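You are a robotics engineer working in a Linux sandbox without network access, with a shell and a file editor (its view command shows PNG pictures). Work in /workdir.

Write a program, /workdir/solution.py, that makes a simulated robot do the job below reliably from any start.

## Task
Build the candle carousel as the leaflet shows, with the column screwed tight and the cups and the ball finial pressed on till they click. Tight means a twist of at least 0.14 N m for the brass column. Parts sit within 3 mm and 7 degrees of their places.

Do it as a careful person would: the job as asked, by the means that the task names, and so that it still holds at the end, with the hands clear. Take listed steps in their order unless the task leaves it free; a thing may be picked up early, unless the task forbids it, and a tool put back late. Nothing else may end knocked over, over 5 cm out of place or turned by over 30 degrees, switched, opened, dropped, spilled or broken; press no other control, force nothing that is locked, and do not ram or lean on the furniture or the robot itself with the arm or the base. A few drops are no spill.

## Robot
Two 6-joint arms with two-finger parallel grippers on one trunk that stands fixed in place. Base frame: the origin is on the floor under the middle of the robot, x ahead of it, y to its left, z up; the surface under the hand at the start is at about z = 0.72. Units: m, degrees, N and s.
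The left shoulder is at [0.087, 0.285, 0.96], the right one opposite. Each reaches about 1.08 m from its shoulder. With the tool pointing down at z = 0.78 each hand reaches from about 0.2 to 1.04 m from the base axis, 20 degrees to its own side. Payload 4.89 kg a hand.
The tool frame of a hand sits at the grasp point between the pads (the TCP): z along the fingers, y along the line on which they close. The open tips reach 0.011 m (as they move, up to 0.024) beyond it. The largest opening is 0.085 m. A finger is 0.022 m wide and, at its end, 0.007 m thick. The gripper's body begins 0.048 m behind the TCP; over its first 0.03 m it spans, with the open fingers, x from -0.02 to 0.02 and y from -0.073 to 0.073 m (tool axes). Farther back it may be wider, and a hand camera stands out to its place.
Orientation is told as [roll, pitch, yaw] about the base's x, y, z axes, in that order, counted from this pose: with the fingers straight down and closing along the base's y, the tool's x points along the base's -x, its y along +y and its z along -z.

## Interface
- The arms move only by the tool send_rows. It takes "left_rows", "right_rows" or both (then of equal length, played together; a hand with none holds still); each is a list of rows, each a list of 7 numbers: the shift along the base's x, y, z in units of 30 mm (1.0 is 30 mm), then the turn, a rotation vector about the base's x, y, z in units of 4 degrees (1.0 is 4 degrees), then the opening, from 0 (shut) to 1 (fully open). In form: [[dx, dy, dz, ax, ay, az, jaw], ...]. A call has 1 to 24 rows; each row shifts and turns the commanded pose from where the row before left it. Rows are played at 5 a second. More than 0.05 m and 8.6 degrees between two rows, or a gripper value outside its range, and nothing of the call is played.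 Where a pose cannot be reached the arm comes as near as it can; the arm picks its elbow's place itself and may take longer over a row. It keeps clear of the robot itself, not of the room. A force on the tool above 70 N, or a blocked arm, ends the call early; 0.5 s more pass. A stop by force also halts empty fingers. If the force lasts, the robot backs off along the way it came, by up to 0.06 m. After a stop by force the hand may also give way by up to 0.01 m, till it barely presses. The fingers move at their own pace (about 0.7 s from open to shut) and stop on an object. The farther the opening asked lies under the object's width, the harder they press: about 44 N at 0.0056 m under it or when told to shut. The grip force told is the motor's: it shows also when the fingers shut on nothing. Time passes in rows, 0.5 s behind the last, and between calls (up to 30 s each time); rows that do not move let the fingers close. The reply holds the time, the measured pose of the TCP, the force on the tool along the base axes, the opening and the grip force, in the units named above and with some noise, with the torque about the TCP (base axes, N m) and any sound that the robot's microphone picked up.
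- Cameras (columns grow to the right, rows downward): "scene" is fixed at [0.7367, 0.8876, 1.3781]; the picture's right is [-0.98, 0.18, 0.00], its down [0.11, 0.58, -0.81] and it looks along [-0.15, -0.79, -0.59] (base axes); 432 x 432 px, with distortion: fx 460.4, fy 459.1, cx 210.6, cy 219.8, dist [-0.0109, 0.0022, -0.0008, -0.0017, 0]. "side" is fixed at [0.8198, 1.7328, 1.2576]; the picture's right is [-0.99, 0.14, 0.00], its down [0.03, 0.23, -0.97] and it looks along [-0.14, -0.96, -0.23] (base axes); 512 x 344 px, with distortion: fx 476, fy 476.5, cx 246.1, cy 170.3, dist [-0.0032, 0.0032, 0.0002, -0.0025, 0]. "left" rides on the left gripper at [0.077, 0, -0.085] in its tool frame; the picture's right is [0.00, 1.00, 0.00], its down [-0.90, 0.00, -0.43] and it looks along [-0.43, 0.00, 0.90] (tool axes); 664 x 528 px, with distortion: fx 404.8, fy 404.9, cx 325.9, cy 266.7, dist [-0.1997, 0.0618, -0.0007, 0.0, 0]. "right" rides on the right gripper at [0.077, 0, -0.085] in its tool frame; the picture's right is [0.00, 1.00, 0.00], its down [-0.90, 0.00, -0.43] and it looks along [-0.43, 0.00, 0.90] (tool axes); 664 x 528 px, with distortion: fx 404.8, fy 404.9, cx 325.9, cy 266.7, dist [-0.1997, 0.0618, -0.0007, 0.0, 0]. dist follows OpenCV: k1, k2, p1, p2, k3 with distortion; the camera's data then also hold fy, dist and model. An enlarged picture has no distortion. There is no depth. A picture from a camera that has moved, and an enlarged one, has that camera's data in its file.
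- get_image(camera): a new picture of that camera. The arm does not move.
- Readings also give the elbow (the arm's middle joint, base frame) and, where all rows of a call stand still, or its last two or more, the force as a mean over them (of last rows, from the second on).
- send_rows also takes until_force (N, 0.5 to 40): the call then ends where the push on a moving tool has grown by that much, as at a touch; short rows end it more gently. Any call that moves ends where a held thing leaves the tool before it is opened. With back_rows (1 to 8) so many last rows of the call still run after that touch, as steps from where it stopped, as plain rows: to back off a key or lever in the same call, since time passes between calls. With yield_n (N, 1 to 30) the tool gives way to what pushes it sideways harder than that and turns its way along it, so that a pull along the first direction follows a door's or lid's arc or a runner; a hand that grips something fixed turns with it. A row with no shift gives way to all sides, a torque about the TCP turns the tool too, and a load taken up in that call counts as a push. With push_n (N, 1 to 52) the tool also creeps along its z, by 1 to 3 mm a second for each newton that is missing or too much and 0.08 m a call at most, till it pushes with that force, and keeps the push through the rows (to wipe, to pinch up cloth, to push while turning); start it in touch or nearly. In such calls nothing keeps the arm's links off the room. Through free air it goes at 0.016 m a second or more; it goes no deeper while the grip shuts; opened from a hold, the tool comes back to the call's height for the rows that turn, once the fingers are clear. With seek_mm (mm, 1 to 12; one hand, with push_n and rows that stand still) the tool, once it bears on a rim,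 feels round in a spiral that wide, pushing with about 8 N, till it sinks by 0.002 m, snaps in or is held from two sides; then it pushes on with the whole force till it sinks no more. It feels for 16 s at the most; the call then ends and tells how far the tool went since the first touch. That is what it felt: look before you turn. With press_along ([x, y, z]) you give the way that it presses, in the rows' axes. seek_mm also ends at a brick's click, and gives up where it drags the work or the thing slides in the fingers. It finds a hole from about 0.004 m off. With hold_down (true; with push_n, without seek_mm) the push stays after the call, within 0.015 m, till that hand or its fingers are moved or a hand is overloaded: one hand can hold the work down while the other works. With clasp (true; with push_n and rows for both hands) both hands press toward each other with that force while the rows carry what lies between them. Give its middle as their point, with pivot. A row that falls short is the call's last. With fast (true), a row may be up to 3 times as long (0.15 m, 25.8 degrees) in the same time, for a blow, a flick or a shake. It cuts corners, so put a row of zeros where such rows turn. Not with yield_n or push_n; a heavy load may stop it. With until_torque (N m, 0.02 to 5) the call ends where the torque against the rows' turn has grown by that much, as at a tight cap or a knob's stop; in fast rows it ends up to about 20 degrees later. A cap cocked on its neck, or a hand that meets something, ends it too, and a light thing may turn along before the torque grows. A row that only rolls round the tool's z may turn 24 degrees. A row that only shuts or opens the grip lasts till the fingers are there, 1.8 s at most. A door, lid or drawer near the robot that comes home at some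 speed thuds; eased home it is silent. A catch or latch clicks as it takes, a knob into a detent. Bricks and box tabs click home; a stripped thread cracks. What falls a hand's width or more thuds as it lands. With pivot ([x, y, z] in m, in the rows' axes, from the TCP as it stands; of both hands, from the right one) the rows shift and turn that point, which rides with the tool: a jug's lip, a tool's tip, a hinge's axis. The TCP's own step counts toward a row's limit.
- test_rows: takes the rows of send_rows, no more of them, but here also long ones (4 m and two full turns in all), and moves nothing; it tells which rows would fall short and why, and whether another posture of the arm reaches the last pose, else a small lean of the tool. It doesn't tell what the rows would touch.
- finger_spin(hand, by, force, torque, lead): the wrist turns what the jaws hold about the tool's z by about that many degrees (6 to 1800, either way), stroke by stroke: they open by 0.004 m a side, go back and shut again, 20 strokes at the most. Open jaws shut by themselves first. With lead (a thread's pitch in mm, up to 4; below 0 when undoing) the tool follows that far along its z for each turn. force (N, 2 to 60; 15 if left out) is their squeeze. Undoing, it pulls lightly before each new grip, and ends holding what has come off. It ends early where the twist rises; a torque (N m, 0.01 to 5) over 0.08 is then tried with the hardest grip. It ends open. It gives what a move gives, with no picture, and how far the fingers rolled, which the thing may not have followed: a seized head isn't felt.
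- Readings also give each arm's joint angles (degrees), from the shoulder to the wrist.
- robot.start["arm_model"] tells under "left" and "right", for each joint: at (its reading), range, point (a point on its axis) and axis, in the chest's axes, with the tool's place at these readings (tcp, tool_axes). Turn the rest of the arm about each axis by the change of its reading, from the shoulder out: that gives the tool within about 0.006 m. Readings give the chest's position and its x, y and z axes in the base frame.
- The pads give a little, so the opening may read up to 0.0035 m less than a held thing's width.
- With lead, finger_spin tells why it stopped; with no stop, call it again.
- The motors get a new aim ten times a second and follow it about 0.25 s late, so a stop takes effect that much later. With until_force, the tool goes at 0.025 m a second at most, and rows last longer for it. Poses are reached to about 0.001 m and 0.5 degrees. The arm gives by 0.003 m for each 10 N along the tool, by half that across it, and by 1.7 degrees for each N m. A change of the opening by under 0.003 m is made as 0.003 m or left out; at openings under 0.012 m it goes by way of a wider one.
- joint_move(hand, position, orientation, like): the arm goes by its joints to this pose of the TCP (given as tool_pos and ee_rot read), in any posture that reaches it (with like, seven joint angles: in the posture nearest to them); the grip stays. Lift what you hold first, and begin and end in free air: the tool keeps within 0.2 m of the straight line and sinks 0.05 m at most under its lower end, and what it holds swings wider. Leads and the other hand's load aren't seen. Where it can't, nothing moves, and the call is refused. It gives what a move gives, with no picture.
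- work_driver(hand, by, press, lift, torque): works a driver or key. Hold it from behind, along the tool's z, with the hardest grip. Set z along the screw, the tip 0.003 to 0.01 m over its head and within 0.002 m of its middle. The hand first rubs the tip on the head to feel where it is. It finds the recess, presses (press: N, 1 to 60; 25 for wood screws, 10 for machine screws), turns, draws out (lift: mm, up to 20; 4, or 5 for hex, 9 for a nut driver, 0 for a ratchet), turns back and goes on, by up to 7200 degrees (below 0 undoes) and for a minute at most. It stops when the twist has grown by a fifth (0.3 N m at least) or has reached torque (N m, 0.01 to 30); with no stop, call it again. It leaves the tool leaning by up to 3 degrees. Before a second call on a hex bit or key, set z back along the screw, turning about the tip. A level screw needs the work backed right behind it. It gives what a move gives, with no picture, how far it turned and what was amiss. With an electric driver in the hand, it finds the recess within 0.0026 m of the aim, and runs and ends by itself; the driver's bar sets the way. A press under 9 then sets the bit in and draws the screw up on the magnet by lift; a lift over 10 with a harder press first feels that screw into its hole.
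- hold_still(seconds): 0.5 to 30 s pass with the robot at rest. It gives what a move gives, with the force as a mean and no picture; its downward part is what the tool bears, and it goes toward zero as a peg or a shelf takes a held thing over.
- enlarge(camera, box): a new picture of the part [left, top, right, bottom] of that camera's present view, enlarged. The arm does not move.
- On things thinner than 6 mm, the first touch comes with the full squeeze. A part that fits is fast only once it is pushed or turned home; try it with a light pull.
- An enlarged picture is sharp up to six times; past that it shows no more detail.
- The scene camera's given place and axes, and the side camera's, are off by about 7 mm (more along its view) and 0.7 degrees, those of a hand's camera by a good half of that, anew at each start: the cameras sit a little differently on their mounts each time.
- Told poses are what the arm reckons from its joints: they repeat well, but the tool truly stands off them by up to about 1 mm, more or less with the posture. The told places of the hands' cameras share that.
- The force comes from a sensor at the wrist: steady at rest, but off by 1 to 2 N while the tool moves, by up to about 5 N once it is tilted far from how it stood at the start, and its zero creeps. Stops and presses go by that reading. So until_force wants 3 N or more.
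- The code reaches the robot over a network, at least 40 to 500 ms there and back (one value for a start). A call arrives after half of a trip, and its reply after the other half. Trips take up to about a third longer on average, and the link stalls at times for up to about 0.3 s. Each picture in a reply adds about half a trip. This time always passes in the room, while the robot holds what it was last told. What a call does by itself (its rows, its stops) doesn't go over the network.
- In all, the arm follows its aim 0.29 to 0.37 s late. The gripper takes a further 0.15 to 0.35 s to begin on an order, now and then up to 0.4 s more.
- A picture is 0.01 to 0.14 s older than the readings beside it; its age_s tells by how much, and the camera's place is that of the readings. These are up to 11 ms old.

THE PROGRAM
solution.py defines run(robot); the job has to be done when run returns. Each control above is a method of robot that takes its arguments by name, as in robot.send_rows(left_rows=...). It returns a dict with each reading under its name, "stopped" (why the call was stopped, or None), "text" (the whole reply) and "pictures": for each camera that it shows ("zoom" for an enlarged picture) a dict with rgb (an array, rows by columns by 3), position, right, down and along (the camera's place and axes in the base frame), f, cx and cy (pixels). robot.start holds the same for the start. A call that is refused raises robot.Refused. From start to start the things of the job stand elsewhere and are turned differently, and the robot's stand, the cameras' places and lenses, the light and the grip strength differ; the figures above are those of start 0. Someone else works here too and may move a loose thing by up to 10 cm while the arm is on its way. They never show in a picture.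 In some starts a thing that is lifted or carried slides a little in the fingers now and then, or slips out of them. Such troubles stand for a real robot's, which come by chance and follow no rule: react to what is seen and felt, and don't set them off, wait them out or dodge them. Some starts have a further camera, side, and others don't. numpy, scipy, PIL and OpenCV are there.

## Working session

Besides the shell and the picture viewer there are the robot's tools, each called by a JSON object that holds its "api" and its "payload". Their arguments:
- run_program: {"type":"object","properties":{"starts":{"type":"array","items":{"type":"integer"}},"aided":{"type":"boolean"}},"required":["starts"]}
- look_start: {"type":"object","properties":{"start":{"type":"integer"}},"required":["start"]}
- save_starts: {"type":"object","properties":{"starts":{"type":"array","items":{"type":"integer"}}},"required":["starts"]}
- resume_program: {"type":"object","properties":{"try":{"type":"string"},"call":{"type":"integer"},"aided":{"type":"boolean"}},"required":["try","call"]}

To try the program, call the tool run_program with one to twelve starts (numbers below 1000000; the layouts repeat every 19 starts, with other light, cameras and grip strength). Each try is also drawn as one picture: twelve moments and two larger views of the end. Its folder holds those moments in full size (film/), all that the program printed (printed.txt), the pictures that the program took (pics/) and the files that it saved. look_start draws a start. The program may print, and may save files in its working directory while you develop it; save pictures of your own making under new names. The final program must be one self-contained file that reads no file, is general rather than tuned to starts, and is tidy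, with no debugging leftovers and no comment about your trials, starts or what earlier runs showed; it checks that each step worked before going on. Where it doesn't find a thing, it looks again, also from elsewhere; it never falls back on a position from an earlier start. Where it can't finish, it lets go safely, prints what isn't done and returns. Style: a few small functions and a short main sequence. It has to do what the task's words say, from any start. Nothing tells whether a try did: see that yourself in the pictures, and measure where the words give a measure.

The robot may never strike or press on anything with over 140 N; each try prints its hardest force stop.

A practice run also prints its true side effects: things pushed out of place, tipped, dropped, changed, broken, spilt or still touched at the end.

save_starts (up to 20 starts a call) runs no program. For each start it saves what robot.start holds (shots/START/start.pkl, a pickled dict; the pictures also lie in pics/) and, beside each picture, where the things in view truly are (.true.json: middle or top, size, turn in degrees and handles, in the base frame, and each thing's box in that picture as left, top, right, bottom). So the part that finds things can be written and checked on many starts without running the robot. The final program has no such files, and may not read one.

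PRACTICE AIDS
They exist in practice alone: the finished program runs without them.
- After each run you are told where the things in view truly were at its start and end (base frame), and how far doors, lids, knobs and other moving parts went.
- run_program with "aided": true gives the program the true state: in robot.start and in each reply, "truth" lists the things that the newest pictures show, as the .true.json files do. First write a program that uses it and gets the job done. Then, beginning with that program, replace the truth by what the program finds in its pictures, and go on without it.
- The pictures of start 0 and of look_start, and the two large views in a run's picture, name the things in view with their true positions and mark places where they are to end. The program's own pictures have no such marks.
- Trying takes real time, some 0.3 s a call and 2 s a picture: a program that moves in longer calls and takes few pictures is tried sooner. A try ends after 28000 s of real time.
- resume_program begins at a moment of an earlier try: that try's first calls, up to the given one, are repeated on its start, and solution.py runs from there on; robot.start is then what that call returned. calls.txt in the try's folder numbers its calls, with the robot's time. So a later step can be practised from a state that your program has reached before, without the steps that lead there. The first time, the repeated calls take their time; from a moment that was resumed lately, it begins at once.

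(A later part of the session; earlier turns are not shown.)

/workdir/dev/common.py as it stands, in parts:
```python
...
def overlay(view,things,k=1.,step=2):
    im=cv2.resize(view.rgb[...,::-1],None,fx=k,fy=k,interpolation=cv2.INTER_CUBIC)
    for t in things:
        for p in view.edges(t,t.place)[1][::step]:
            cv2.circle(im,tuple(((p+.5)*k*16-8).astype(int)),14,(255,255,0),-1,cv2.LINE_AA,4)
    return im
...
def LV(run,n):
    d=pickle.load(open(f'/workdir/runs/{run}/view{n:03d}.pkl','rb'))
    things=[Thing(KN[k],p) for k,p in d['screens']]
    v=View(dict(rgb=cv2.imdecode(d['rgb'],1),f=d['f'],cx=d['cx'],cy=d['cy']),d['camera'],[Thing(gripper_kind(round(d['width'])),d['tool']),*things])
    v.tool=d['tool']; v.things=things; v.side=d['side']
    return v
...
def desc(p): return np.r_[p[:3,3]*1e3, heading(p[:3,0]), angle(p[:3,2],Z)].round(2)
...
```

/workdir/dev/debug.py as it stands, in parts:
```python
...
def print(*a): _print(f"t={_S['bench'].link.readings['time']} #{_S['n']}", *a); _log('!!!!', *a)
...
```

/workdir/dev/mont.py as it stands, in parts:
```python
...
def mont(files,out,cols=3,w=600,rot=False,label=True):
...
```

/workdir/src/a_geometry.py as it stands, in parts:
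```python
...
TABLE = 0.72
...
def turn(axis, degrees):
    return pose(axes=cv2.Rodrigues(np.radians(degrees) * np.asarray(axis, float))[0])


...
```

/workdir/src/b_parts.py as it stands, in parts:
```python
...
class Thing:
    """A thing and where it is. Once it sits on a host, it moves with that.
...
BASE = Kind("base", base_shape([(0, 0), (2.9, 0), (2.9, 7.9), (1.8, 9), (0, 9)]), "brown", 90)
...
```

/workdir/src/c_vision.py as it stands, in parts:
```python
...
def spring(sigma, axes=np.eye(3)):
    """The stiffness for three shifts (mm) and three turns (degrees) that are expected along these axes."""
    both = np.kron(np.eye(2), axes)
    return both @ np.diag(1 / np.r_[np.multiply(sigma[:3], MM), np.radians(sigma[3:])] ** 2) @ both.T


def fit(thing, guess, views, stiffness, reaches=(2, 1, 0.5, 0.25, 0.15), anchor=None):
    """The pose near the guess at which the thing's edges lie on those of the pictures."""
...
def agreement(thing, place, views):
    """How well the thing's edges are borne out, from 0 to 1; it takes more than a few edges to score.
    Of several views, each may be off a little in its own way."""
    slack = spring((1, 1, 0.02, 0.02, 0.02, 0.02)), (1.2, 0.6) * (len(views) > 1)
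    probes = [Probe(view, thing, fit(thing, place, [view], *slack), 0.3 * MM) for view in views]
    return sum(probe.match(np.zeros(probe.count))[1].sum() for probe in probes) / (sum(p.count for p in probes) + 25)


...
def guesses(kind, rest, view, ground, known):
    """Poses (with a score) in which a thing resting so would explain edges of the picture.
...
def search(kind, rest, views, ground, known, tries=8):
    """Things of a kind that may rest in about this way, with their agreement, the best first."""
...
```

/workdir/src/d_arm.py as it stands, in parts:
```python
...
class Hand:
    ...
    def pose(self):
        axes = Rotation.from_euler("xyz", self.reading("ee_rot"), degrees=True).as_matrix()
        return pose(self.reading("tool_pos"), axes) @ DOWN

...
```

```bash
cd /workdir && cat src/f_steps.py
```

```text
# ---------------------------------------------------------------- choosing grips

HOVER, LIFT = 24, 35
AWKWARD = 130

# A way to take a thing. The hold is the tool's pose in the thing's frame, once the pads have squared it up;
# the tool comes down at the approach.
Plan = namedtuple("Plan", "cost hand thing hold approach width", defaults=(None,) * 5)


def agape(width):
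    """How far the fingers are opened round a part of this width."""
    return max(width + 8, 14)


@cache
def holds(kind):
    """Ways to grip a part: a cost, the tool's pose in the part's frame, and the width."""
    found = []
    for rank, (point, width, floor) in enumerate(HANDLES[kind]):
        for tilt, aside in grid(range(-100, 101, 10), (0, -6, 6)):
            sine, cosine = np.sin(np.radians(tilt)), np.cos(np.radians(tilt))
            depths = [depth for depth in range(3, 21)
                      if point[2] - depth * cosine - 11 * abs(sine) + aside * sine >= floor]
            for depth in {3, 5, 8, *depths[-1:]}.intersection(depths):
                tool = shift(*point) @ turn(Y, tilt) @ DOWN @ shift(aside, 0, depth - fingertip(width))
                if room_around(shift(z=2000) @ tool, gripper_boxes(round(width + 3)), kind.cloud + (0, 0, 2)) > 0.5:
                    found.append((20 * rank + 20 * (depth < 4) + 60 / depth + 0.6 * abs(aside), tool, width))
    return sorted(found, key=lambda hold: hold[0] - 20 * hold[1][2, 2] ** 2)


def spins(kind, place):
    """The turns about a part's axis that leave its grips as they are; one of them has the pads level."""
    if kind is VANE:
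        return np.eye(4)[None]
    level = heading(place[2, :2]) if angle(place[:3, 2], Z) > 3 else 0
    return np.array([turn(Z, level + degrees) for degrees in range(0, 360, 15)])


def leans(thing):
    """Turns about a lying vane's stem, with their cost, by which the closing pads may right it."""
    if thing.kind is not VANE or abs(thing.place[2, 1]) < 0.2:
        return [(0, np.eye(4))]
    way = -np.sign(thing.place[2, 1])
    return [(1.5 * degrees, shift(z=6) @ turn(X, way * degrees) @ shift(z=-6)) for degrees in (0, 10, 20, 30)]


def easiest(hand, tools, lift, width, points, near, limit=np.inf):
    """The cost and the index of the pose at which a hand can best open, shut, back off and lift."""
    ways = np.array([tools, tools @ shift(z=-30), tools @ shift(z=-60), shift(z=lift) @ tools])
    joints = hand.arm.solve(ways)
    costs = (strain(joints).max(0) + angle(tools[:, :3, 2], -Z) ** 2 / 60
             + 0.04 * np.nan_to_num(np.abs(joints[0] - near).max(-1)))
    best = limit, None
    for k in np.argsort(costs):
        if costs[k] >= best[0]:
            break
        room = room_around(tools[k], gripper_boxes(round(width)), points[:0])
        for step in joints[:, k]:
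            if room > 1:
                room = min(room, hand.room(step, points, agape(width)))
        cost = costs[k] + 4 * max(7 - room, 0) + 0.3 * max(20 - room, 0)
        if room > 1 and cost < best[0]:
            best = cost, k
    return best


def plan(bench, things, goals, lift, limit=np.inf):
    """The cheapest way to take one of the things to one of the goals."""
    best = Plan(limit)
    for thing, hand in itertools.product(things, (bench.active, bench.other(bench.active))):
        points, turns = bench.obstacles(hand, thing), spins(thing.kind, thing.place)
        ends = np.vstack([goal @ spins(thing.kind, goal) for goal in goals])
        for (lean_cost, lean), (hold_cost, hold, width) in itertools.product(leans(thing), holds(thing.kind)):
            cost, approaches = lean_cost + hold_cost + 8 * (hand is not bench.active), lean @ turns @ hold
            pick_cost, k = easiest(hand, thing.place @ approaches, LIFT, width, points, hand.joints, best.cost - cost)
            if k is not None:
                near = hand.arm.solve(thing.place @ approaches[k])
                put_cost, j = easiest(hand, ends @ hold, lift, width, points, near, best.cost - cost - pick_cost)
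                if j is not None:
                    best = Plan(cost + pick_cost + put_cost, hand, thing, turns[k] @ hold, approaches[k], width)
    return best


def free_spots(bench, thing):
    """A few places on even ground, well away from all else, at which a part may be put down."""
    spots = moved(bench.frame, grid(np.arange(-0.06, 0.07, 0.02), np.arange(-0.36, 0.37, 0.02), [0]))
    reach = 0.06 if thing.kind is VANE else 0.03
    heights = np.array([bench.ground(spots + reach * way) for way in AROUND])
    others = np.vstack([other.cloud for other in bench.things if other is not thing])
    room = cKDTree(others[others[:, 2] > TABLE + 10 * MM, :2]).query(spots[:, :2])[0]
    spots[:, 2], found = heights[0], []
    for k in np.argsort(0.05 * norm(spots - thing.spot, axis=1) - room):
        if (np.ptp(heights[:, k]) == 0 and room[k] > reach and not bench.under_fan(spots[k])
                and all(norm(spots[k] - spot) > 0.07 for spot in found)):
            found.append(spots[k])
    if not found:
        raise Trouble(f"there is no room to put the {thing.kind.name} down")
    return [pose(spot) for spot in found[:5]]


def stopovers(bench, thing, rest, goals, lift):
    """Poses in which a part could be put to rest so that it is easy to take it to a goal from there."""
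    yaws = range(0, 360, 45) if rest[2, 2] < 1 else [0]
    places = [spot @ turn(Z, yaw) @ rest for spot in free_spots(bench, thing) for yaw in yaws]
    before, handy = thing.place, []
    for thing.place in places:
        if len(handy) < 6 and plan(bench, [thing], goals, lift, 0.85 * AWKWARD).hand:
            handy.append(thing.place)
    thing.place = before
    return handy


# ---------------------------------------------------------------- handling parts

def pick_up(bench, way):
    hand, thing, name = way.hand, way.thing, way.thing.kind.name
    hand.opening = agape(way.width)
    bench.go(hand, thing.place @ way.approach @ shift(z=-60))
    view = bench.snap(thing.corners, 10)
    if not bench.confirm(thing, [view], (3, 3, thing.doubt, 2 * thing.doubt, 2 * thing.doubt, 3), (7, 7, 1, 3, 3, 12)):
        raise Trouble(f"the {name} is no longer where it was")
    tool = thing.place @ way.approach
    hand.move(tool @ shift(z=-35))
    hand.feel(tool)
    if norm(step_between(hand.pose, tool)[:3]) > 2.5 * MM:
        raise Trouble(f"the fingers met something beside the {name}")
    hand.set_jaws(0)
    if abs(hand.width - way.width) > min(3, 0.55 * way.width):
        raise Trouble(f"the fingers missed the {name}")
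    hand.held, hand.grip, hand.span = thing, inv(way.hold), way.width
    hand.rise(LIFT)


def measure_grip(bench, hand):
    """Looks how the held part sits between the pads; it may have slid along them."""
    part, doubt = hand.held, hand.held.doubt
    shown = part.corners[part.kind.shape.points[:, 0] < 37 * MM]
    sigmas = (0.5 + doubt, 0.4, doubt, 0.5, 0.5 + doubt, 0.8), (3, 0.5, 4, 1, 8, 2)
    if not bench.confirm(part, [bench.snap(shown, 8)], *sigmas, axes=hand.pose[:3, :3]):
        raise Trouble(f"the {part.kind.name} is not in the fingers as it was taken")
    hand.grip = inv(hand.pose) @ part.place


def tool_for(hand, goal):
    """The tool's pose that has the held part at the goal; a round part keeps its turn about its axis."""
    if hand.held.kind is not VANE:
        axis = hand.held.place[:3, 2]
        upright = turn(unit(np.cross(axis, goal[:3, 2])), angle(axis, goal[:3, 2]))
        goal = pose(goal[:3, 3], (upright @ hand.held.place)[:3, :3])
    return goal @ inv(hand.grip)


def carry(bench, hand, goals, lift):
    """Takes the held part to a height above the handiest goal; returns the index of that goal."""
    tools = np.vstack([goal @ spins(hand.held.kind, goal) for goal in goals]) @ inv(hand.grip)
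    _, k = easiest(hand, tools, lift, hand.span, bench.obstacles(hand), hand.joints)
    if k is None:
        raise Trouble(f"the {hand.held.kind.name} can't be brought to its place in this grip")
    bench.go(hand, shift(z=lift) @ tools[k])
    return k * len(goals) // len(tools)


def let_go(hand):
    hand.relax()
    hand.held = None
    hand.set_jaws(min(agape(hand.width + 2), 85))
    hand.move(hand.pose @ shift(z=-60))


def put_down(bench, hand, places):
    part, place = hand.held, places[carry(bench, hand, places, LIFT)]
    with suppress(Trouble):
        measure_grip(bench, hand)
    hand.feel(shift(z=-2) @ tool_for(hand, place), 4)
    let_go(hand)
    part.place, part.doubt = pose(place[:3, 3]) @ pose(axes=place[:3, :3]), 1


def move_over(bench, part, goals, lift, limit=np.inf):
    """Puts a part down where it is easier to take, if the cost of that is within the limit; tells if it did."""
    for rest in sorted((rest for rest in part.kind.rests if rest[2, 2] > -0.1), key=lambda rest: -rest[2, 2]):
        places = stopovers(bench, part, rest, goals, lift)
        way = plan(bench, [part], places, LIFT, limit) if places else Plan(limit)
        if way.hand:
            pick_up(bench, way)
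            put_down(bench, way.hand, places)
            return True
    return False


def fetch(bench, kind, goals, lift):
    """Picks up the handiest part of a kind; those that the fan will cover go first.
    One that lies awkwardly is first put down in a better way."""
    parts = sorted(bench.loose(kind), key=lambda part: -part.place[2, 2])
    if not parts:
        raise Trouble(f"no loose {kind.name} is in sight")
    for choice in [part for part in parts if kind is VANE and bench.under_fan(part.spot)], parts:
        way = plan(bench, choice, goals, lift)
        for part in choice if way.cost > AWKWARD else []:
            if move_over(bench, part, goals, lift, way.cost):
                way = plan(bench, [part], goals, lift)
                break
        if way.hand:
            return pick_up(bench, way)
    raise Trouble(f"there is no way to grip the {kind.name}")


def clear_finial(bench):
    """Stands the finial aside if it lies where the fan would be in the hand's way."""
    goals = [host.place @ seat for host, seat in bench.open_seats(FINIAL)]
    for finial in bench.loose(FINIAL):
        if bench.under_fan(finial.spot):
            move_over(bench, finial, goals, SEATS[FINIAL][2] + HOVER)


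def insert(hand, goal, depth, proud):
    """Lowers the held part into its seat. Where it meets the rim, it tries again a little aside."""
    tool = tool_for(hand, goal)
    aside = np.array([unit(np.cross(tool[:3, 1], Z)), unit(tool[:3, 1] * (1, 1, 0))]) * 0.8 * MM

    def seated():
        return (hand.pose - tool)[2, 3] / MM < proud + min(3.5, (depth - proud) / 2)

    for hop in sorted(grid(range(-3, 4), range(-1, 2)), key=lambda hop: norm(hop * (1, 1.6)))[:13]:
        aim = pose(hop @ aside) @ tool
        if not hand.feel(shift(z=depth + 3) @ aim):
            hand.feel(shift(z=-4) @ aim)
        if not seated():
            hand.press(10)
        if seated():
            return
        hand.relax()
        hand.rise(depth + 3 - (hand.pose - tool)[2, 3] / MM)
    raise Trouble(f"the {hand.held.kind.name} does not go into its seat")


def place_part(bench, kind):
    """Brings one part of a kind to an open seat, and looks whether it stays there."""
    seats, (depth, proud) = bench.open_seats(kind), SEATS[kind][2:]
    goals = [host.place @ seat for host, seat in seats]
    if not bench.active.held:
        if kind is HUB:
            clear_finial(bench)
        fetch(bench, kind, goals, depth + HOVER)
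    hand, part = bench.active, bench.active.held
    host, seat = seats[carry(bench, hand, goals, depth + HOVER)]
    measure_grip(bench, hand)
    bench.track(host, bench.snap(host.corners, 8))
    snaps = bench.link.snaps
    insert(hand, host.place @ seat, depth, proud)
    let_go(hand)
    spin = turn(Z, heading((inv(host.place @ seat) @ part.place)[:3, 0]) * (kind is HUB))
    part.fast = bench.link.snaps > snaps
    part.host, part.seat = host, seat @ spin @ shift(z=0 if part.fast else proud)
    if not bench.check_seat(part, [bench.snap(part.corners, 10)]):
        raise Trouble(f"the {kind.name} is not seen in its seat")


# ---------------------------------------------------------------- making parts fast

def come_over(bench, part, height, opening):
    """Brings the handier hand upright over a fitted part; returns the hand, and the tool's pose that has
    the fingertips at that height (mm) of the part."""
    stands = spins(part.kind, part.place) @ shift(z=height) @ DOWN @ shift(z=-fingertip(opening))
    options = [(easiest(hand, part.place @ stands, 60, opening, bench.obstacles(hand, part), hand.joints), hand)
               for hand in bench.hands]
    (_, k), hand = min(options, key=lambda option: option[0][0] + 10 * (option[1] is not bench.active))
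    if k is None:
        raise Trouble(f"no hand can reach the {part.kind.name}")
    hand.opening = opening
    bench.go(hand, shift(z=part.kind.height - height + LIFT) @ part.place @ stands[k])
    bench.track(part, bench.snap(part.corners, 10))
    return hand, part.place @ stands[k]


def press_home(bench, part):
    """Presses on a cup or the finial with the shut fingertips, ever harder, till it clicks.
    One that twice bears the whole push without a click, at the height of its seat, was home already."""
    snaps = bench.link.snaps
    for _ in range(2):
        hand, tool = come_over(bench, part, part.kind.height, 0)
        hand.move(shift(z=8) @ tool)
        hand.feel(shift(z=-6) @ tool)
        for force in (15, 24, 32, 39, 46, 52):
            if bench.link.snaps == snaps and abs((hand.pose - tool)[2, 3]) < 6 * MM:
                hand.press(force)
        height = (hand.pose - tool)[2, 3] / MM + SEATS[part.kind][3]
        hand.relax()
        hand.rise(LIFT)
        if bench.link.snaps > snaps:
            return
    if abs(height) > 1.5:
        raise Trouble(f"the {part.kind.name} does not click home")


def wind_back(hand, point):
    """Opens the fingers round the column and stands the hand upright at a point, ready for a whole stroke."""
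    hand.relax()
    hand.set_jaws(30)
    hand.roll(-150 - hand.arm.sign * hand.joints[5])
    tool = pose(point) @ turn(Z, heading(-hand.pose[:3, 0])) @ DOWN
    hand.feel(tool)


def screw_tight(bench, column):
    """Screws the column down stroke by stroke, pressing a little so that the base stays.
    The last degrees go slowly, with the palm on the spindle, which leaves the pads' whole hold for the twist."""
    hand, _ = come_over(bench, column, 110, 30)
    for _ in range(10):
        wind_back(hand, moved(column.place, (0, 0, 0.136)))
        hand.set_jaws(0)
        if hand.roll(300, push_n=12, until_torque=0.1) or hand.twist > 0.08:
            wind_back(hand, moved(column.place, (0, 0, 0.127)))
            hand.feel(shift(z=-20) @ hand.pose, 5)
            hand.set_jaws(0)
            for _ in range(20):
                hand.roll(2, push_n=20)
                if hand.twist > 0.21:
                    let_go(hand)
                    hand.rise(20)
                    return
    raise Trouble("the column does not come tight")


def make_fast(bench, part):
    (screw_tight if part.kind is COLUMN else press_home)(bench, part)
    part.fast, part.seat = True, part.seat @ shift(z=-SEATS[part.kind][3])


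# ---------------------------------------------------------------- the job

def back_off(bench):
    """Gets the working hand clear after a mishap, and notes a part that it has lost."""
    hand = bench.active
    if hand.held and abs(hand.width - hand.span) > min(3, 0.55 * hand.span):
        bench.forget(hand.held)
        hand.held = None
    if hand.held:
        hand.relax()
        hand.rise(LIFT)
    else:
        let_go(hand)


def lay_aside(bench):
    """Puts a part that is still held down on free ground, upright or else as it is held."""
    part = bench.active.held
    if part:
        ways = [pose(axes=axes) for axes in (np.eye(3), part.place[:3, :3])]
        ways = [pose(-moved(way, part.kind.shape.points)[:, 2].min() * Z - moved(way, part.kind.spot) * (1, 1, 0)) @ way
                for way in ways]
        put_down(bench, bench.active, [spot @ way for spot in free_spots(bench, part) for way in ways])


def recover(bench, failures):
    with suppress(Trouble):
        back_off(bench)
    if bench.active.held:
        bench.find_base([bench.look(bench.base.spot, 0.42, 0.25, heading(bench.frame[:3, 0]))])
        if failures == 1:
            return
        lay_aside(bench)
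    bench.survey()


def next_step(bench):
    """What the leaflet asks for next, as a function to call; None when all is built."""
    for kind in KIT:
        for part in bench.fitted(kind):
            if SEATS[kind][3] and not part.fast:
                return partial(make_fast, bench, part)
        if bench.open_seats(kind):
            return partial(place_part, bench, kind)
    return None


def build(bench):
    """Works through the leaflet, and looks everything over after a mishap and at the end."""
    failures, inspected = 0, False
    for _ in range(80):
        try:
            if failures:
                recover(bench, failures)
            step = next_step(bench)
            if not step and inspected:
                return
            (step or bench.inspect)()
            failures, inspected = 0, not step
        except Trouble as trouble:
            print(f"Trouble: {trouble}.")
            failures += 1
            if failures > 6:
                return


def finish(bench):
    """Lets go, takes the hands away, and tells what is not done."""
    for action in (lay_aside, lambda bench: bench.park(bench.active)):
        with suppress(Trouble):
            action(bench)
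    left = {kind.name: count - sum(part.fast or not SEATS[kind][3] for part in bench.fitted(kind))
            for kind, count in KIT.items()}
    undone = ", ".join(f"{count} x {name}" for name, count in left.items() if count)
    print(f"Not done: {undone}." if undone else "The carousel is built.")


def run(robot):
    bench = Bench(robot)
    for _ in range(3):
        try:
            bench.get_bearings()
        except Trouble as trouble:
            print(f"Trouble: {trouble}.")
        else:
            build(bench)
            break
    finish(bench)
```

```bash
cd /workdir && cat dev/debug.py dev/common.py dev/show.sh dev/tp.py dev/ed.py dev/mont.py; ls dev; ls runs/018_start26 | head -50
```

```text
# ---- development hooks (not part of the final program)
import pickle as _pk, time as _time, os as _os, traceback as _tb
np.set_printoptions(precision=2, suppress=True, linewidth=200)
_S = dict(n=0, views=0, bench=None)
_KINDS = {k.name: k for k in (*KIT, BASE, VANE_TRAY, PARTS_TRAY, LEAFLET)}
_out = open('log.txt', 'w', buffering=1)
_print = print
def _log(*a): _print(*a, file=_out)
def print(*a): _print(f"t={_S['bench'].link.readings['time']} #{_S['n']}", *a); _log('!!!!', *a)
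_call = Link.call
def _logged(self, control, **a):
    r = _call(self, control, **a); _S['n'] += 1
    opts = {k: v for k, v in a.items() if not k.endswith('_rows') and k != 'press_along'}
    extra = {k: v for k, v in r.items() if not k.startswith(('left', 'right', 'chest', 'time', 'text', 'stopped', 'pictures'))}
    if control != 'enlarge' and (opts or r.get('stopped') or extra):
        side = a.get('hand') or next((k[:-5] for k in a if k.endswith('_rows')), 'left')
        why = (r.get('stopped') or '').replace('the force on the tool changed by as much as was asked', 'touch').split(';')[0].replace('stopped in ', '')
        _log(f"    #{_S['n']} t={r.get('time')} {opts} p={r.get(side + '_tool_pos')} F={r.get(side + '_force')} Tz={r.get(side + '_ft_torque')[2]} w={r.get(side + '_width')} {extra or ''} {why[:200]}")
    if 'thud' in str(extra) or 'crack' in str(extra): print('heard', extra)
    return r
Link.call = _logged
_snap = Hand.snap
def _saved(self, points, margin, screens):
    v = _snap(self, points, margin, screens); _S['views'] += 1; v.number = _S['views']
    _pk.dump(dict(rgb=cv2.imencode('.png', v.rgb)[1], f=v.f, cx=v.centre[0], cy=v.centre[1], camera=v.camera, tool=self.pose, width=self.width, side=self.side,
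                  screens=[(t.kind.name, t.place) for t in v.screens[1:]], call=_S['n']), open(f'view{v.number:03d}.pkl', 'wb'))
    return v
Hand.snap = _saved
def _overlay(v, thing, place, name):
    im = np.ascontiguousarray(v.rgb[..., ::-1])
    for p in v.edges(thing, place)[1][::2]:
        cv2.circle(im, tuple((p * 16).astype(int)), 14, (255, 255, 0), -1, cv2.LINE_AA, 4)
    cv2.imwrite(name + '.jpg', im)
_locate = locate
def locate(thing, views, *sigmas, axes=np.eye(3)):
    t = _time.process_time(); a, p = _locate(thing, views, *sigmas, axes=axes)
    c = pose(thing.kind.shape.middle); d = step_between(thing.place @ c, p @ c)
    _log(f"   v{views[0].number} {thing.kind.name} a={a:.2f} d={d[:3] @ axes / MM} r={np.degrees(d[3:] @ axes)} at={p[:3, 3] * 1e3} {_time.process_time() - t:.1f}s")
    _overlay(views[0], thing, p, f'o{views[0].number:03d}_{thing.kind.name}')
    return a, p
_pick = pick_up
def pick_up(bench, way):
    _log(f"  pick {way.thing.kind.name} cost {way.cost:.0f} {way.hand.side} at {way.thing.spot * 1e3} part tilt {angle(way.thing.place[:3, 2], Z):.0f} doubt {way.thing.doubt} tool tilt {angle((way.thing.place @ way.approach)[:3, 2], -Z):.0f} hold tilt {angle(way.hold[:3, 2], -Z):.0f} lean {angle(way.hold[:3, 1], way.approach[:3, 1]):.0f} cpu={_time.process_time():.0f}")
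    _pick(bench, way)
_insert = insert
def insert(hand, goal, depth, proud):
    tool = tool_for(hand, goal); n = _S['n']; _insert(hand, goal, depth, proud); _log('  inserted, left', (hand.pose - tool)[:3, 3] / MM, 'calls', _S['n'] - n)
    if _S['n'] - n > 5: print('insert', hand.held.kind.name, 'calls', _S['n'] - n)
def _state(b):
    return dict(n=_S['n'], views=_S['views'], frame=b.frame, active=b.hands.index(b.active), hands=[(h.mount, h.mount_error, h.opening, h.lens, h.picture_size) for h in b.hands],
                things=[(t.kind.name, t.seat, b.things.index(t.host) if t.host else None, t.doubt, t.fast) for t in b.things])
def _restore(b, s):
    b.frame, b.active = s['frame'], b.hands[s['active']]; _S['n'], _S['views'] = s['n'], s['views']
    for h, d in zip(b.hands, s['hands']): h.mount, h.mount_error, h.opening, h.lens, h.picture_size = d
    b.things = [Thing(_KINDS[d[0]], d[1]) for d in s['things']]
    for t, d in zip(b.things, s['things']): t.host, t.doubt, t.fast = None if d[2] is None else b.things[d[2]], d[3], d[4]
    b.base = b.all(BASE)[0]; next(b.sweeps)
def _stock(b):
    _log('stock: missing', {k.name: b.missing(k) for k in KIT if b.missing(k)}, 'base', b.base.place[:3, 3] * 1e3, 'fitted', len(b.fitted(*KIT)), 'cpu %.0f' % _time.process_time())
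    for t in b.loose(*KIT): _log('      ', t.kind.name, t.spot * 1e3, 'tilt %.0f' % angle(t.place[:3, 2], Z), t.doubt)
    if any(b.missing(k) for k in KIT): print('missing', {k.name: b.missing(k) for k in KIT if b.missing(k)})
_bear = Bench.get_bearings
def _bearings(self):
    _S['bench'] = self
    if _RESUME: return _restore(self, _pk.loads(_RESUME))
    _bear(self); _stock(self)
    _log([np.r_[step_between(np.eye(4), h.mount_error)[:3] / MM, np.degrees(step_between(np.eye(4), h.mount_error)[3:])] for h in self.hands])
Bench.get_bearings = _bearings
_survey = Bench.survey
def _surveyed(self): _survey(self); _stock(self)
Bench.survey = _surveyed
_next = next_step
def next_step(bench):
    step = _next(bench); name = 'end' if not step else step.args[1].name if step.func is place_part else 'fast ' + step.args[1].kind.name
    if not bench.active.held: _pk.dump(_state(bench), open(f"state{_S['n']:04d}.pkl", 'wb'))
    _log(f"== {name} call {_S['n']} t={bench.link.readings['time']} cpu={_time.process_time():.0f}")
    if name == _STOP: raise SystemExit
    return step
_run = run
def run(robot):
    if _RESUME:
        pic = dict(rgb=np.zeros((528, 664, 3), 'u1'), f=1., cx=0., cy=0., position=np.zeros(3), right=X, down=Y, along=Z)
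        robot.start['pictures'] = {h: pic for h in HANDS}
    try: _run(robot)
    except SystemExit: pass
    except Exception: print(_tb.format_exc()[-900:])
import sys,pickle,glob,os
sys.path.insert(0,'/workdir/dev')
for _f in sorted(glob.glob('/workdir/src/*.py')): exec(compile(open(_f).read(),_f,'exec'))
from ortho0 import L,frame
from mont import mont
np.set_printoptions(precision=3,suppress=True,linewidth=170)
def overlay(view,things,k=1.,step=2):
    im=cv2.resize(view.rgb[...,::-1],None,fx=k,fy=k,interpolation=cv2.INTER_CUBIC)
    for t in things:
        for p in view.edges(t,t.place)[1][::step]:
            cv2.circle(im,tuple(((p+.5)*k*16-8).astype(int)),14,(255,255,0),-1,cv2.LINE_AA,4)
    return im
KN={k.name:k for k in (*KIT,BASE,VANE_TRAY,PARTS_TRAY,LEAFLET)}
def LV(run,n):
    d=pickle.load(open(f'/workdir/runs/{run}/view{n:03d}.pkl','rb'))
    things=[Thing(KN[k],p) for k,p in d['screens']]
    v=View(dict(rgb=cv2.imdecode(d['rgb'],1),f=d['f'],cx=d['cx'],cy=d['cy']),d['camera'],[Thing(gripper_kind(round(d['width'])),d['tool']),*things])
    v.tool=d['tool']; v.things=things; v.side=d['side']
    return v
def of(v,kind): return [t for t in v.things if t.kind is kind]
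def desc(p): return np.r_[p[:3,3]*1e3, heading(p[:3,0]), angle(p[:3,2],Z)].round(2)
class FakeBench(Bench):
    def __init__(self,run,state=None):
        state=state or sorted(glob.glob(f'/workdir/runs/{run}/state*.pkl'))[0]
        s=pickle.load(open(state if '/' in str(state) else f'/workdir/runs/{run}/state{state:04d}.pkl','rb'))
        self.frame=s['frame']; self.s=s
        self.things=[Thing(KN[d[0]],d[1]) for d in s['things']]
        for t,d in zip(self.things,s['things']): t.host,t.doubt,t.fast=None if d[2] is None else self.things[d[2]],d[3],d[4]
        self.base=self.all(BASE)[0]
        self.hands=[]
        for side,d in zip(HANDS,s['hands']):
            h=Hand.__new__(Hand); h.side=side; h.arm=Arm(side,np.array([0,0,.96])); h.held=None
            h.mount,h.mount_error,h.opening,h.lens,h.picture_size=d
            h.link=type('L',(),{})(); h.link.readings={side+'_joint angles':list(np.insert(PARKED,2,0))}
            self.hands.append(h)
        self.active=self.hands[s['active']]
def sweep_views(run,b,ns,correct=True):
    views=[LV(run,n) for n in ns]
    for v in views:
        if correct: v.camera=v.camera@b.hands[HANDS.index(v.side)].mount_error
        v.screens[1:]=b.things
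    return views
#!/bin/bash
# show.sh run from-pattern to-pattern
awk "/$2/,/$3/" /workdir/runs/$1/log.txt | grep -v "settle\|{'until_force': 6}.*w=[0-9.]*  $" | sed "s/'until_force'/uf/; s/'push_n'/push/; s/([a-z]* hand)//; s/ [0-9.]*s$//; s/  */ /g; s/ at=.*//" | cut -c1-${4:-150}
exec(open('/workdir/dev/common.py').read())
import time
OUT=[]
def pick_up(b,way):
    p=way.thing; tilt=angle(p.place[:3,2],Z); lean=angle(way.hold[:3,1],way.approach[:3,1]); tt=angle((p.place@way.approach)[:3,2],-Z)
    OUT.append(f"{p.kind.name[:3]}{'' if tilt<5 else '/%d'%tilt}:{way.hand.side[0]}{way.cost:.0f}"+(f" t{tt:.0f}h{angle(way.hold[:3,2],-Z):.0f}l{lean:.0f}" if tilt>5 else ''))
    h=b.active=way.hand; h.held,h.grip,h.span=p,inv(way.hold),way.width
    h.link.readings[h.side+'_joint angles']=list(np.insert(h.arm.solve(p.place@way.approach),2,0))
def _carry(b,hand,goals,lift):
    tools=np.vstack([g@spins(hand.held.kind,g) for g in goals])@inv(hand.grip)
    _,k=easiest(hand,tools,lift,hand.span,b.obstacles(hand),hand.joints)
    hand.link.readings[hand.side+'_joint angles']=list(np.insert(hand.arm.solve(tools[k]),2,0))
    return k*len(goals)//len(tools)
def put_down(b,hand,places):
    hand.held.place=places[_carry(b,hand,places,LIFT)]; hand.held=None; OUT[-1]+=' >'
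def simulate(run):
    """Plans the whole job offline from the first state of a run."""
    b=FakeBench(run); OUT.clear()
    if os.environ.get('FRESH'):
        b.things=[t for t in b.things if t.kind not in KIT]; n=b.s['views']-10; b.find_parts(sweep_views(run,b,range(n,n+5)))
    while True:
        step=next_step(b)
        if not step: break
        if step.func is make_fast:
            p=step.args[1]; p.fast=True; p.seat=p.seat@shift(z=-SEATS[p.kind][3]); continue
        kind=step.args[1]; seats=b.open_seats(kind); goals=[h.place@s for h,s in seats]; lift=SEATS[kind][2]+HOVER
        t=time.process_time()
        try:
            if kind is HUB: clear_finial(b)
            fetch(b,kind,goals,lift)
        except Trouble as e: OUT.append(f'TROUBLE {e}'); break
        h=b.active; p=h.held; p.host,p.seat=seats[_carry(b,h,goals,lift)]; p.seat=p.seat@shift(z=SEATS[kind][3]); h.held=None
        if time.process_time()-t>5: OUT[-1]+=f' [{time.process_time()-t:.0f}s]'
    print(run,'; '.join(OUT),flush=True)
if __name__=='__main__':
    for run in sys.argv[1:]: simulate(run)
def sub(p,old,new,n=1):
    p='/workdir/src/'+p+'.py' if '/' not in p else '/workdir/'+p
    s=open(p).read(); assert s.count(old)>=1 and (n==0 or s.count(old)==n),(p,s.count(old),old[:60]); open(p,'w').write(s.replace(old,new))
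def between(p,a,b,new):
    p='/workdir/src/'+p+'.py' if '/' not in p else '/workdir/'+p
    s=open(p).read(); i=s.index(a); j=s.index(b,i+1) if b else len(s); open(p,'w').write(s[:i]+new+s[j:])
import sys,cv2,numpy as np,os
def mont(files,out,cols=3,w=600,rot=False,label=True):
    ims=[]
    for f in files:
        im=cv2.imread(f) if isinstance(f,str) else f
        if rot: im=im[::-1,::-1]
        s=min(w/im.shape[1],w*.8/im.shape[0]); im=cv2.resize(im,None,fx=s,fy=s,interpolation=cv2.INTER_AREA if s<1 else cv2.INTER_CUBIC)
        o=np.zeros((int(w*.8)+1,w+1,3),np.uint8); o[:im.shape[0],:im.shape[1]]=im
        if isinstance(f,str) and label: cv2.putText(o,os.path.basename(f)[:-4],(4,16),0,.5,(0,255,255),1)
        ims.append(o)
    while len(ims)%cols: ims.append(ims[0]*0)
    cv2.imwrite(out,np.vstack([np.hstack(ims[i:i+cols]) for i in range(0,len(ims),cols)]))
if __name__=='__main__':
    a=sys.argv
    mont(a[5:],a[1],int(a[2]),int(a[3]),a[4]=='1')
cal0.py
col0.py
common.py
cor0.pkl
corall.pkl
corall.py
debug.py
ed.py
exp1.py
exp2.py
fix0.py
fix1.py
k0.py
lib0.py
look0.py
meas0.py
mont.py
ortho0.py
ov.py
ov2.py
rect.py
rect2.py
rect3.py
shapefit.py
show.sh
t.py
tp.py
ts0.py
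ts1.py
calls.txt
film
film.png
log.txt
pics
printed.txt
solution.py
view001.pkl
view002.pkl
view003.pkl
view004.pkl
view005.pkl
view006.pkl
view007.pkl
view008.pkl
view009.pkl
view010.pkl
view011.pkl
view012.pkl
view013.pkl
view014.pkl
view015.pkl
view016.pkl
view017.pkl
view018.pkl
view019.pkl
view020.pkl
view021.pkl
```

```bash
cd /workdir && cat runs/018_start26/printed.txt | head -20; dev/show.sh 018_start26 0 200 170 | head -80
```

```text
t=38.6 #18 Trouble: the base is not in sight.
t=62.3 #29 Trouble: the base is not in sight.
t=103.8 #46 Trouble: the base is not in sight.
t=109.2 #47 Not done: 1 x column, 4 x cup, 4 x candle, 1 x hub, 6 x vane, 1 x finial.
```

```bash
cd /workdir && mkdir -p v && cat > /tmp/a.py <<'E'
exec(open('/workdir/dev/common.py').read())
mont([LV('018_start26',n).rgb[...,::-1] for n in range(1,13)],'v/a.jpg',4,400)
E
python /tmp/a.py
```

```text
(no output)
```

View /workdir/v/a.jpg

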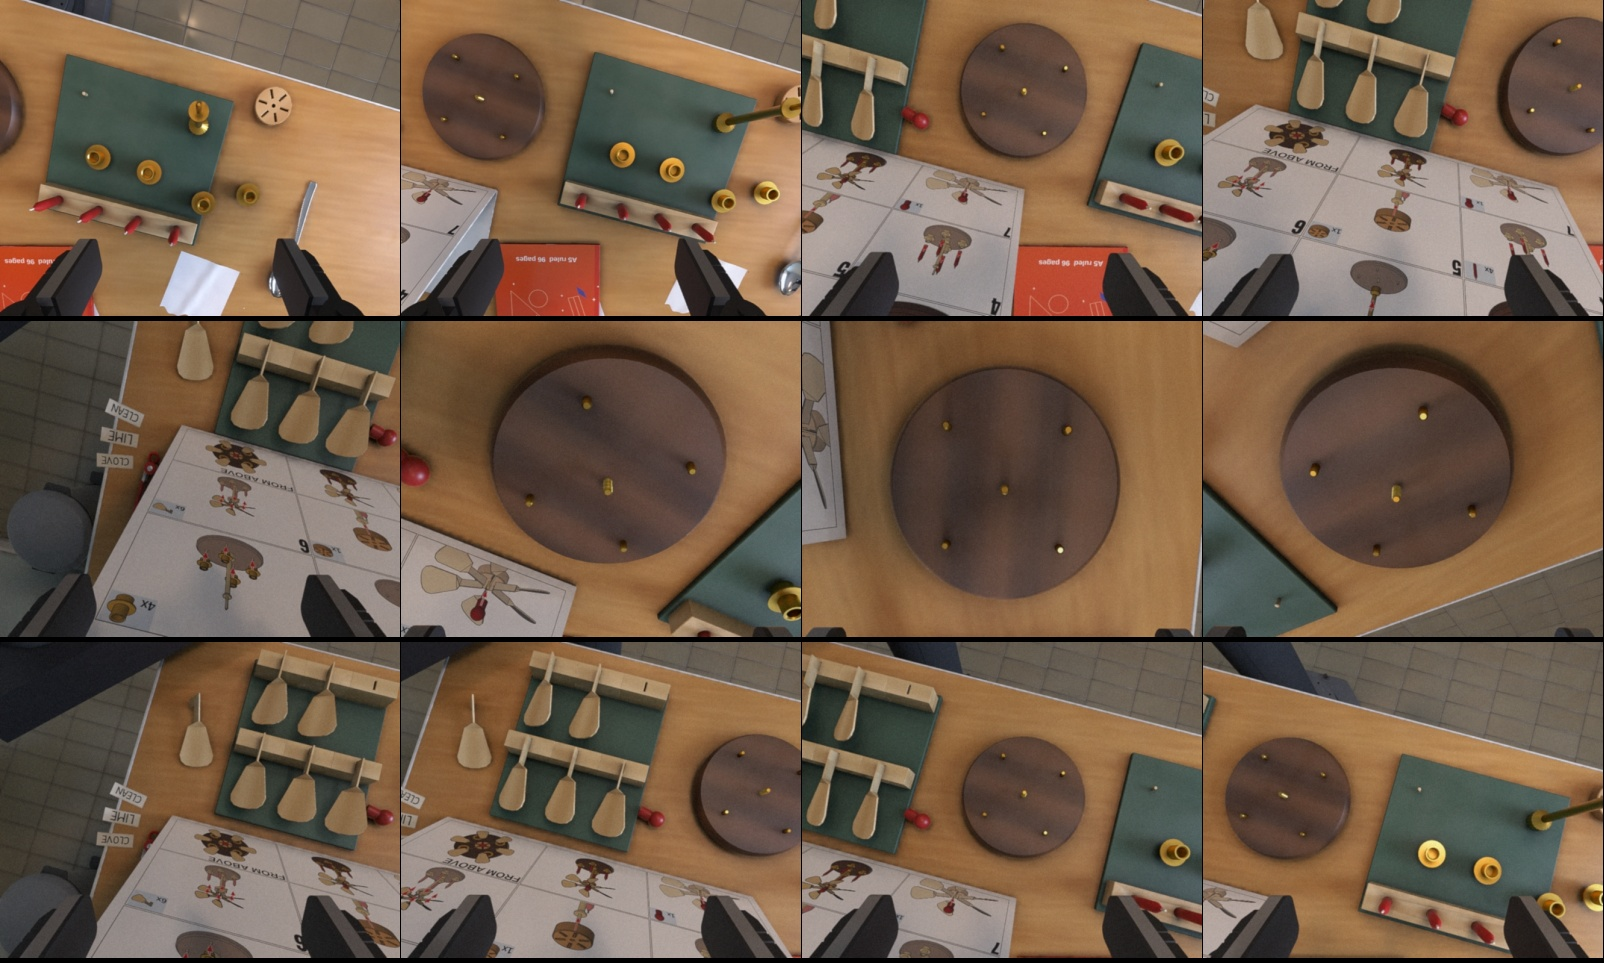

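```bash
cd /workdir && cat > /tmp/a.py <<'E'
exec(open('/workdir/dev/common.py').read())
R='018_start26'
for n in (3,6,7,8,11,15):
    v=LV(R,n); del v.screens[1:]
    g=sorted(guesses(BASE,BASE.rests[0],v,lambda p:TABLE+0*p[:,0],[]),key=lambda g:-g[0])
    print(n,[(round(float(s),2),desc(p)[:4]) for s,p in g[:4]])
    f=search(BASE,BASE.rests[0],[v],lambda p:TABLE+0*p[:,0],[],6)
    print('   ',[(round(float(s),2),desc(t.place)[:4]) for s,t in f[:3]])
    if n==7: cv2.imwrite('v/a.jpg',overlay(v,[f[0][1]],1.5))
E
OMP_NUM_THREADS=1 python /tmp/a.py
```

```text
3 [(0.61, array([536.  , -31.26, 720.  ,  45.84])), (0.6, array([533.12, -29.66, 720.  ,  39.29])), (0.41, array([744.44,  54.33, 720.  ,  85.13])), (0.4, array([ 622.13, -173.52,  720.  ,   26.19]))]
    [(0.14, array([532.08, -27.9 , 720.01,  39.33])), (0.14, array([532.16, -28.08, 720.01,  45.63])), (0.12, array([744.5 ,  56.38, 720.  ,  83.32]))]
6 [(0.53, array([520.01, -31.76, 720.  ,  26.19])), (0.51, array([520.01, -31.76, 720.  ,   0.  ])), (0.46, array([546.13, -27.09, 720.  ,  32.74])), (0.45, array([538.01, -25.21, 720.  ,  39.29]))]
    [(0.14, array([542.91, -31.52, 720.  ,  39.7 ])), (0.13, array([ 641.48, -191.93,  720.  ,   76.02])), (0.13, array([ 609.26, -231.46,  720.  ,   25.04]))]
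7 [(0.48, array([533.56, -37.19, 720.  ,  45.84])), (0.48, array([530.97, -34.62, 720.  ,  39.29])), (0.34, array([523.31, -32.04, 720.  ,  26.19])), (0.34, array([523.31, -32.04, 720.  ,  72.03]))]
    [(0.1, array([535.47, -34.4 , 720.  ,  39.4 ])), (0.1, array([535.32, -35.45, 720.  ,  47.85])), (0.08, array([532.91, -34.18, 720.  ,  33.94]))]
8 [(0.8, array([541.25, -33.82, 720.  ,  39.29])), (0.78, array([541.25, -33.82, 720.  ,  45.84])), (0.34, array([600.73, -38.8 , 720.  ,  39.29])), (0.32, array([600.73, -38.8 , 720.  ,  45.84]))]
    [(0.14, array([537.9 , -31.06, 720.01,  38.32])), (0.14, array([537.9 , -31.06, 720.01,  38.3 ]))]
11 [(0.67, array([536.71, -33.2 , 720.  ,  39.29])), (0.67, array([536.71, -33.2 , 720.  ,  45.84])), (0.41, array([ 432.9 , -295.2 ,  720.  ,    6.55])), (0.4, array([ 434.36, -299.98,  720.  ,   72.03]))]
    [(0.19, array([ 435.16, -298.43,  720.  ,   67.69])), (0.18, array([ 432.77, -294.51,  720.  ,    7.45])), (0.15, array([534.81, -30.34, 720.01,  45.  ]))]
15 [(0.52, array([ 823.06, -116.61,  720.  ,   13.1 ])), (0.51, array([ 827.44, -116.36,  720.  ,   19.64])), (0.46, array([849.08, 288.27, 720.  ,  78.58])), (0.45, array([849.08, 288.27, 720.  ,  52.38]))]
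    [(0.15, array([845.95, 281.82, 720.  ,  76.03])), (0.15, array([845.98, 281.82, 720.  ,  51.57])), (0.15, array([897.17, 223.4 , 720.  ,  33.2 ]))]
```

View /workdir/v/a.jpg

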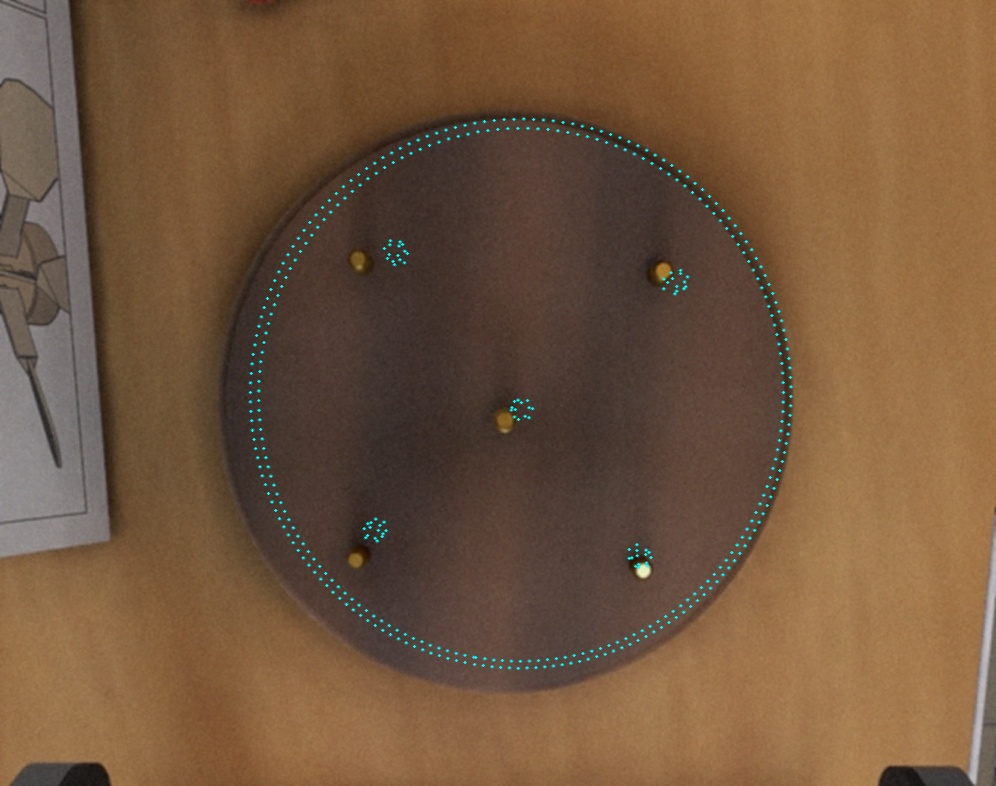

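{"api": "save_starts", "payload": {"starts": [26,7]}}

```text
shots/26: start.pkl, pics/000_scene.true.json, pics/000_right.true.json, pics/000_left.true.json, pics/000_side.true.json
shots/7: start.pkl, pics/000_scene.true.json, pics/000_right.true.json, pics/000_left.true.json, pics/000_side.true.json
```

```bash
cd /workdir && grep -h "^\[array" runs/01[4-8]_start*/log.txt; python - <<'E'
import json,glob
for s in (26,7):
    for f in glob.glob(f'/workdir/shots/{s}/pics/*scene.true.json')+glob.glob(f'/workdir/shots/{s}/*scene.true.json'):
        d=json.load(open(f)); 
        L=d if isinstance(d,list) else d.get('things',d)
        print(s,[ (t['name'],t.get('middle'),t.get('size')) for t in L][:3])
E
```

```text
[array([-1.7 , -0.5 , -6.25,  0.13, -0.37, -0.2 ]), array([ 2.44,  4.5 ,  3.78,  0.02, -0.66,  0.68])]
[array([ 2.03,  1.85,  4.29,  0.51,  0.4 , -0.43]), array([ 5.12,  2.53, -5.37,  0.41,  0.45, -0.28])]
[array([-1.46,  6.53, -7.74, -0.24, -0.46,  0.05]), array([ 0.99,  1.1 , -7.91,  0.04, -0.07, -0.16])]
[array([-2.06, -0.45, -6.1 ,  0.13, -0.33, -0.27]), array([ 1.2 ,  4.83,  3.93,  0.11, -0.31,  0.3 ])]
[array([ 2.68,  0.95,  4.25,  0.31,  0.19, -0.16]), array([ 5.38,  2.85, -5.42,  0.44,  0.49, -0.38])]
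[array([-2.09,  6.96, -7.59, -0.18, -0.29, -0.09]), array([ 2.  ,  1.01, -7.86,  0.05, -0.35,  0.17])]
[array([-1.91, -0.61, -6.25,  0.12, -0.38, -0.19]), array([-2.13,  4.8 ,  3.71,  0.08,  0.57, -0.78])]
[array([ 1.69,  1.51,  4.26,  0.47,  0.46, -0.57]), array([ 6.2 ,  1.9 , -5.29,  0.29,  0.35, -0.37])]
[array([-2.52,  6.56, -7.63, -0.24, -0.2 , -0.19]), array([ 1.59,  1.78, -7.75,  0.18, -0.21,  0.  ])]
[array([-5.47, -3.07,  0.03, -0.07,  0.43, -0.22]), array([-1.9 ,  0.33,  4.93,  0.31, -0.13, -0.32])]
[array([ 3.09,  1.46,  4.13,  0.43,  0.03, -0.  ]), array([ 5.9 ,  1.06, -5.4 ,  0.2 ,  0.26, -0.25])]
[array([-1.07, -2.27,  1.53,  0.26, -0.02,  0.21]), array([ 1.91,  1.35, -0.15, -0.06, -0.27, -0.1 ])]
[array([-4.07, -0.05, -3.38,  0.13, -0.17, -0.27]), array([-0.33,  1.89, -2.62, -0.04,  0.49, -0.38])]
[array([-1.69,  4.29,  0.2 ,  0.1 ,  0.06,  0.37]), array([ 1.  ,  4.03, -3.03,  0.1 ,  0.38, -0.62])]
[array([ 5.72,  3.16, -6.42,  0.45,  0.09,  0.08]), array([ 3.48,  0.2 ,  8.11, -0.34,  0.2 , -0.1 ])]
[array([-1.75,  6.66, -7.66, -0.18, -0.39,  0.03]), array([ 1.84,  1.61, -7.82,  0.15, -0.3 ,  0.14])]
26 [('carousel base', None, [0.164, 0.164, 0.034]), ('chime candle', None, [0.012, 0.012, 0.078]), ('chime candle', None, [0.012, 0.012, 0.078])]
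7 [('carousel base', None, [0.164, 0.164, 0.034]), ('chime candle', None, [0.012, 0.012, 0.078]), ('chime candle', None, [0.012, 0.012, 0.078])]
```

```bash
cd /workdir && head -c 900 shots/26/pics/000_scene.true.json; echo; cat > /tmp/a.py <<'E'
exec(open('/workdir/dev/common.py').read())
R='018_start26'
for n in (6,7,8):
    v=LV(R,n); del v.screens[1:]
    t=Thing(BASE,pose([.540,-.034,.72])@turn(Z,42))
    p=fit(t,t.place,[v],spring((15,15,15,.02,.02,8)),(8,6,4,3,2,1,.5))
    print(v.side,desc(p),agreement(t,p,[v]), (p-t.place)[:3,3]@v.camera[:3,:3]*1e3)
E
OMP_NUM_THREADS=1 python /tmp/a.py
```

```text
{"time_s": 0.0, "things": [{"name": "carousel base", "centre": [0.54, -0.034, 0.737], "size": [0.164, 0.164, 0.034], "yaw": -137.0, "tilt": 0, "foot_top_z": [0.72, 0.754], "box": [221, 216, 288, 262]}, {"name": "chime candle", "centre": [0.84, 0.135, 0.771], "size": [0.012, 0.012, 0.078], "yaw": -135.0, "tilt": 0, "foot_top_z": [0.732, 0.81], "box": [341, 164, 348, 184]}, {"name": "chime candle", "centre": [0.8, 0.095, 0.771], "size": [0.012, 0.012, 0.078], "yaw": -135.0, "tilt": 0, "foot_top_z": [0.732, 0.81], "box": [334, 173, 341, 193]}, {"name": "chime candle", "centre": [0.761, 0.055, 0.771], "size": [0.012, 0.012, 0.078], "yaw": -135.0, "tilt": 0, "foot_top_z": [0.732, 0.81], "box": [325, 182, 333, 203]}, {"name": "chime candle", "centre": [0.721, 0.016, 0.771], "size": [0.012, 0.012, 0.078], "yaw": -135.0, "tilt": 0, "foot_top_z": [0.732, 0.81], "box": [316, 192, 324, 213]}, {"nam
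right [530.56 -32.69 733.92  43.07   0.  ] 0.48440956938304686 [ -1.149   1.775 -16.742]
right [540.61 -35.96 736.67  42.99   0.  ] 0.40094193887848595 [ -1.773   2.102 -16.568]
right [544.28 -42.42 733.9   43.16   0.  ] 0.4797469343808708 [ -1.973   1.983 -16.572]
```

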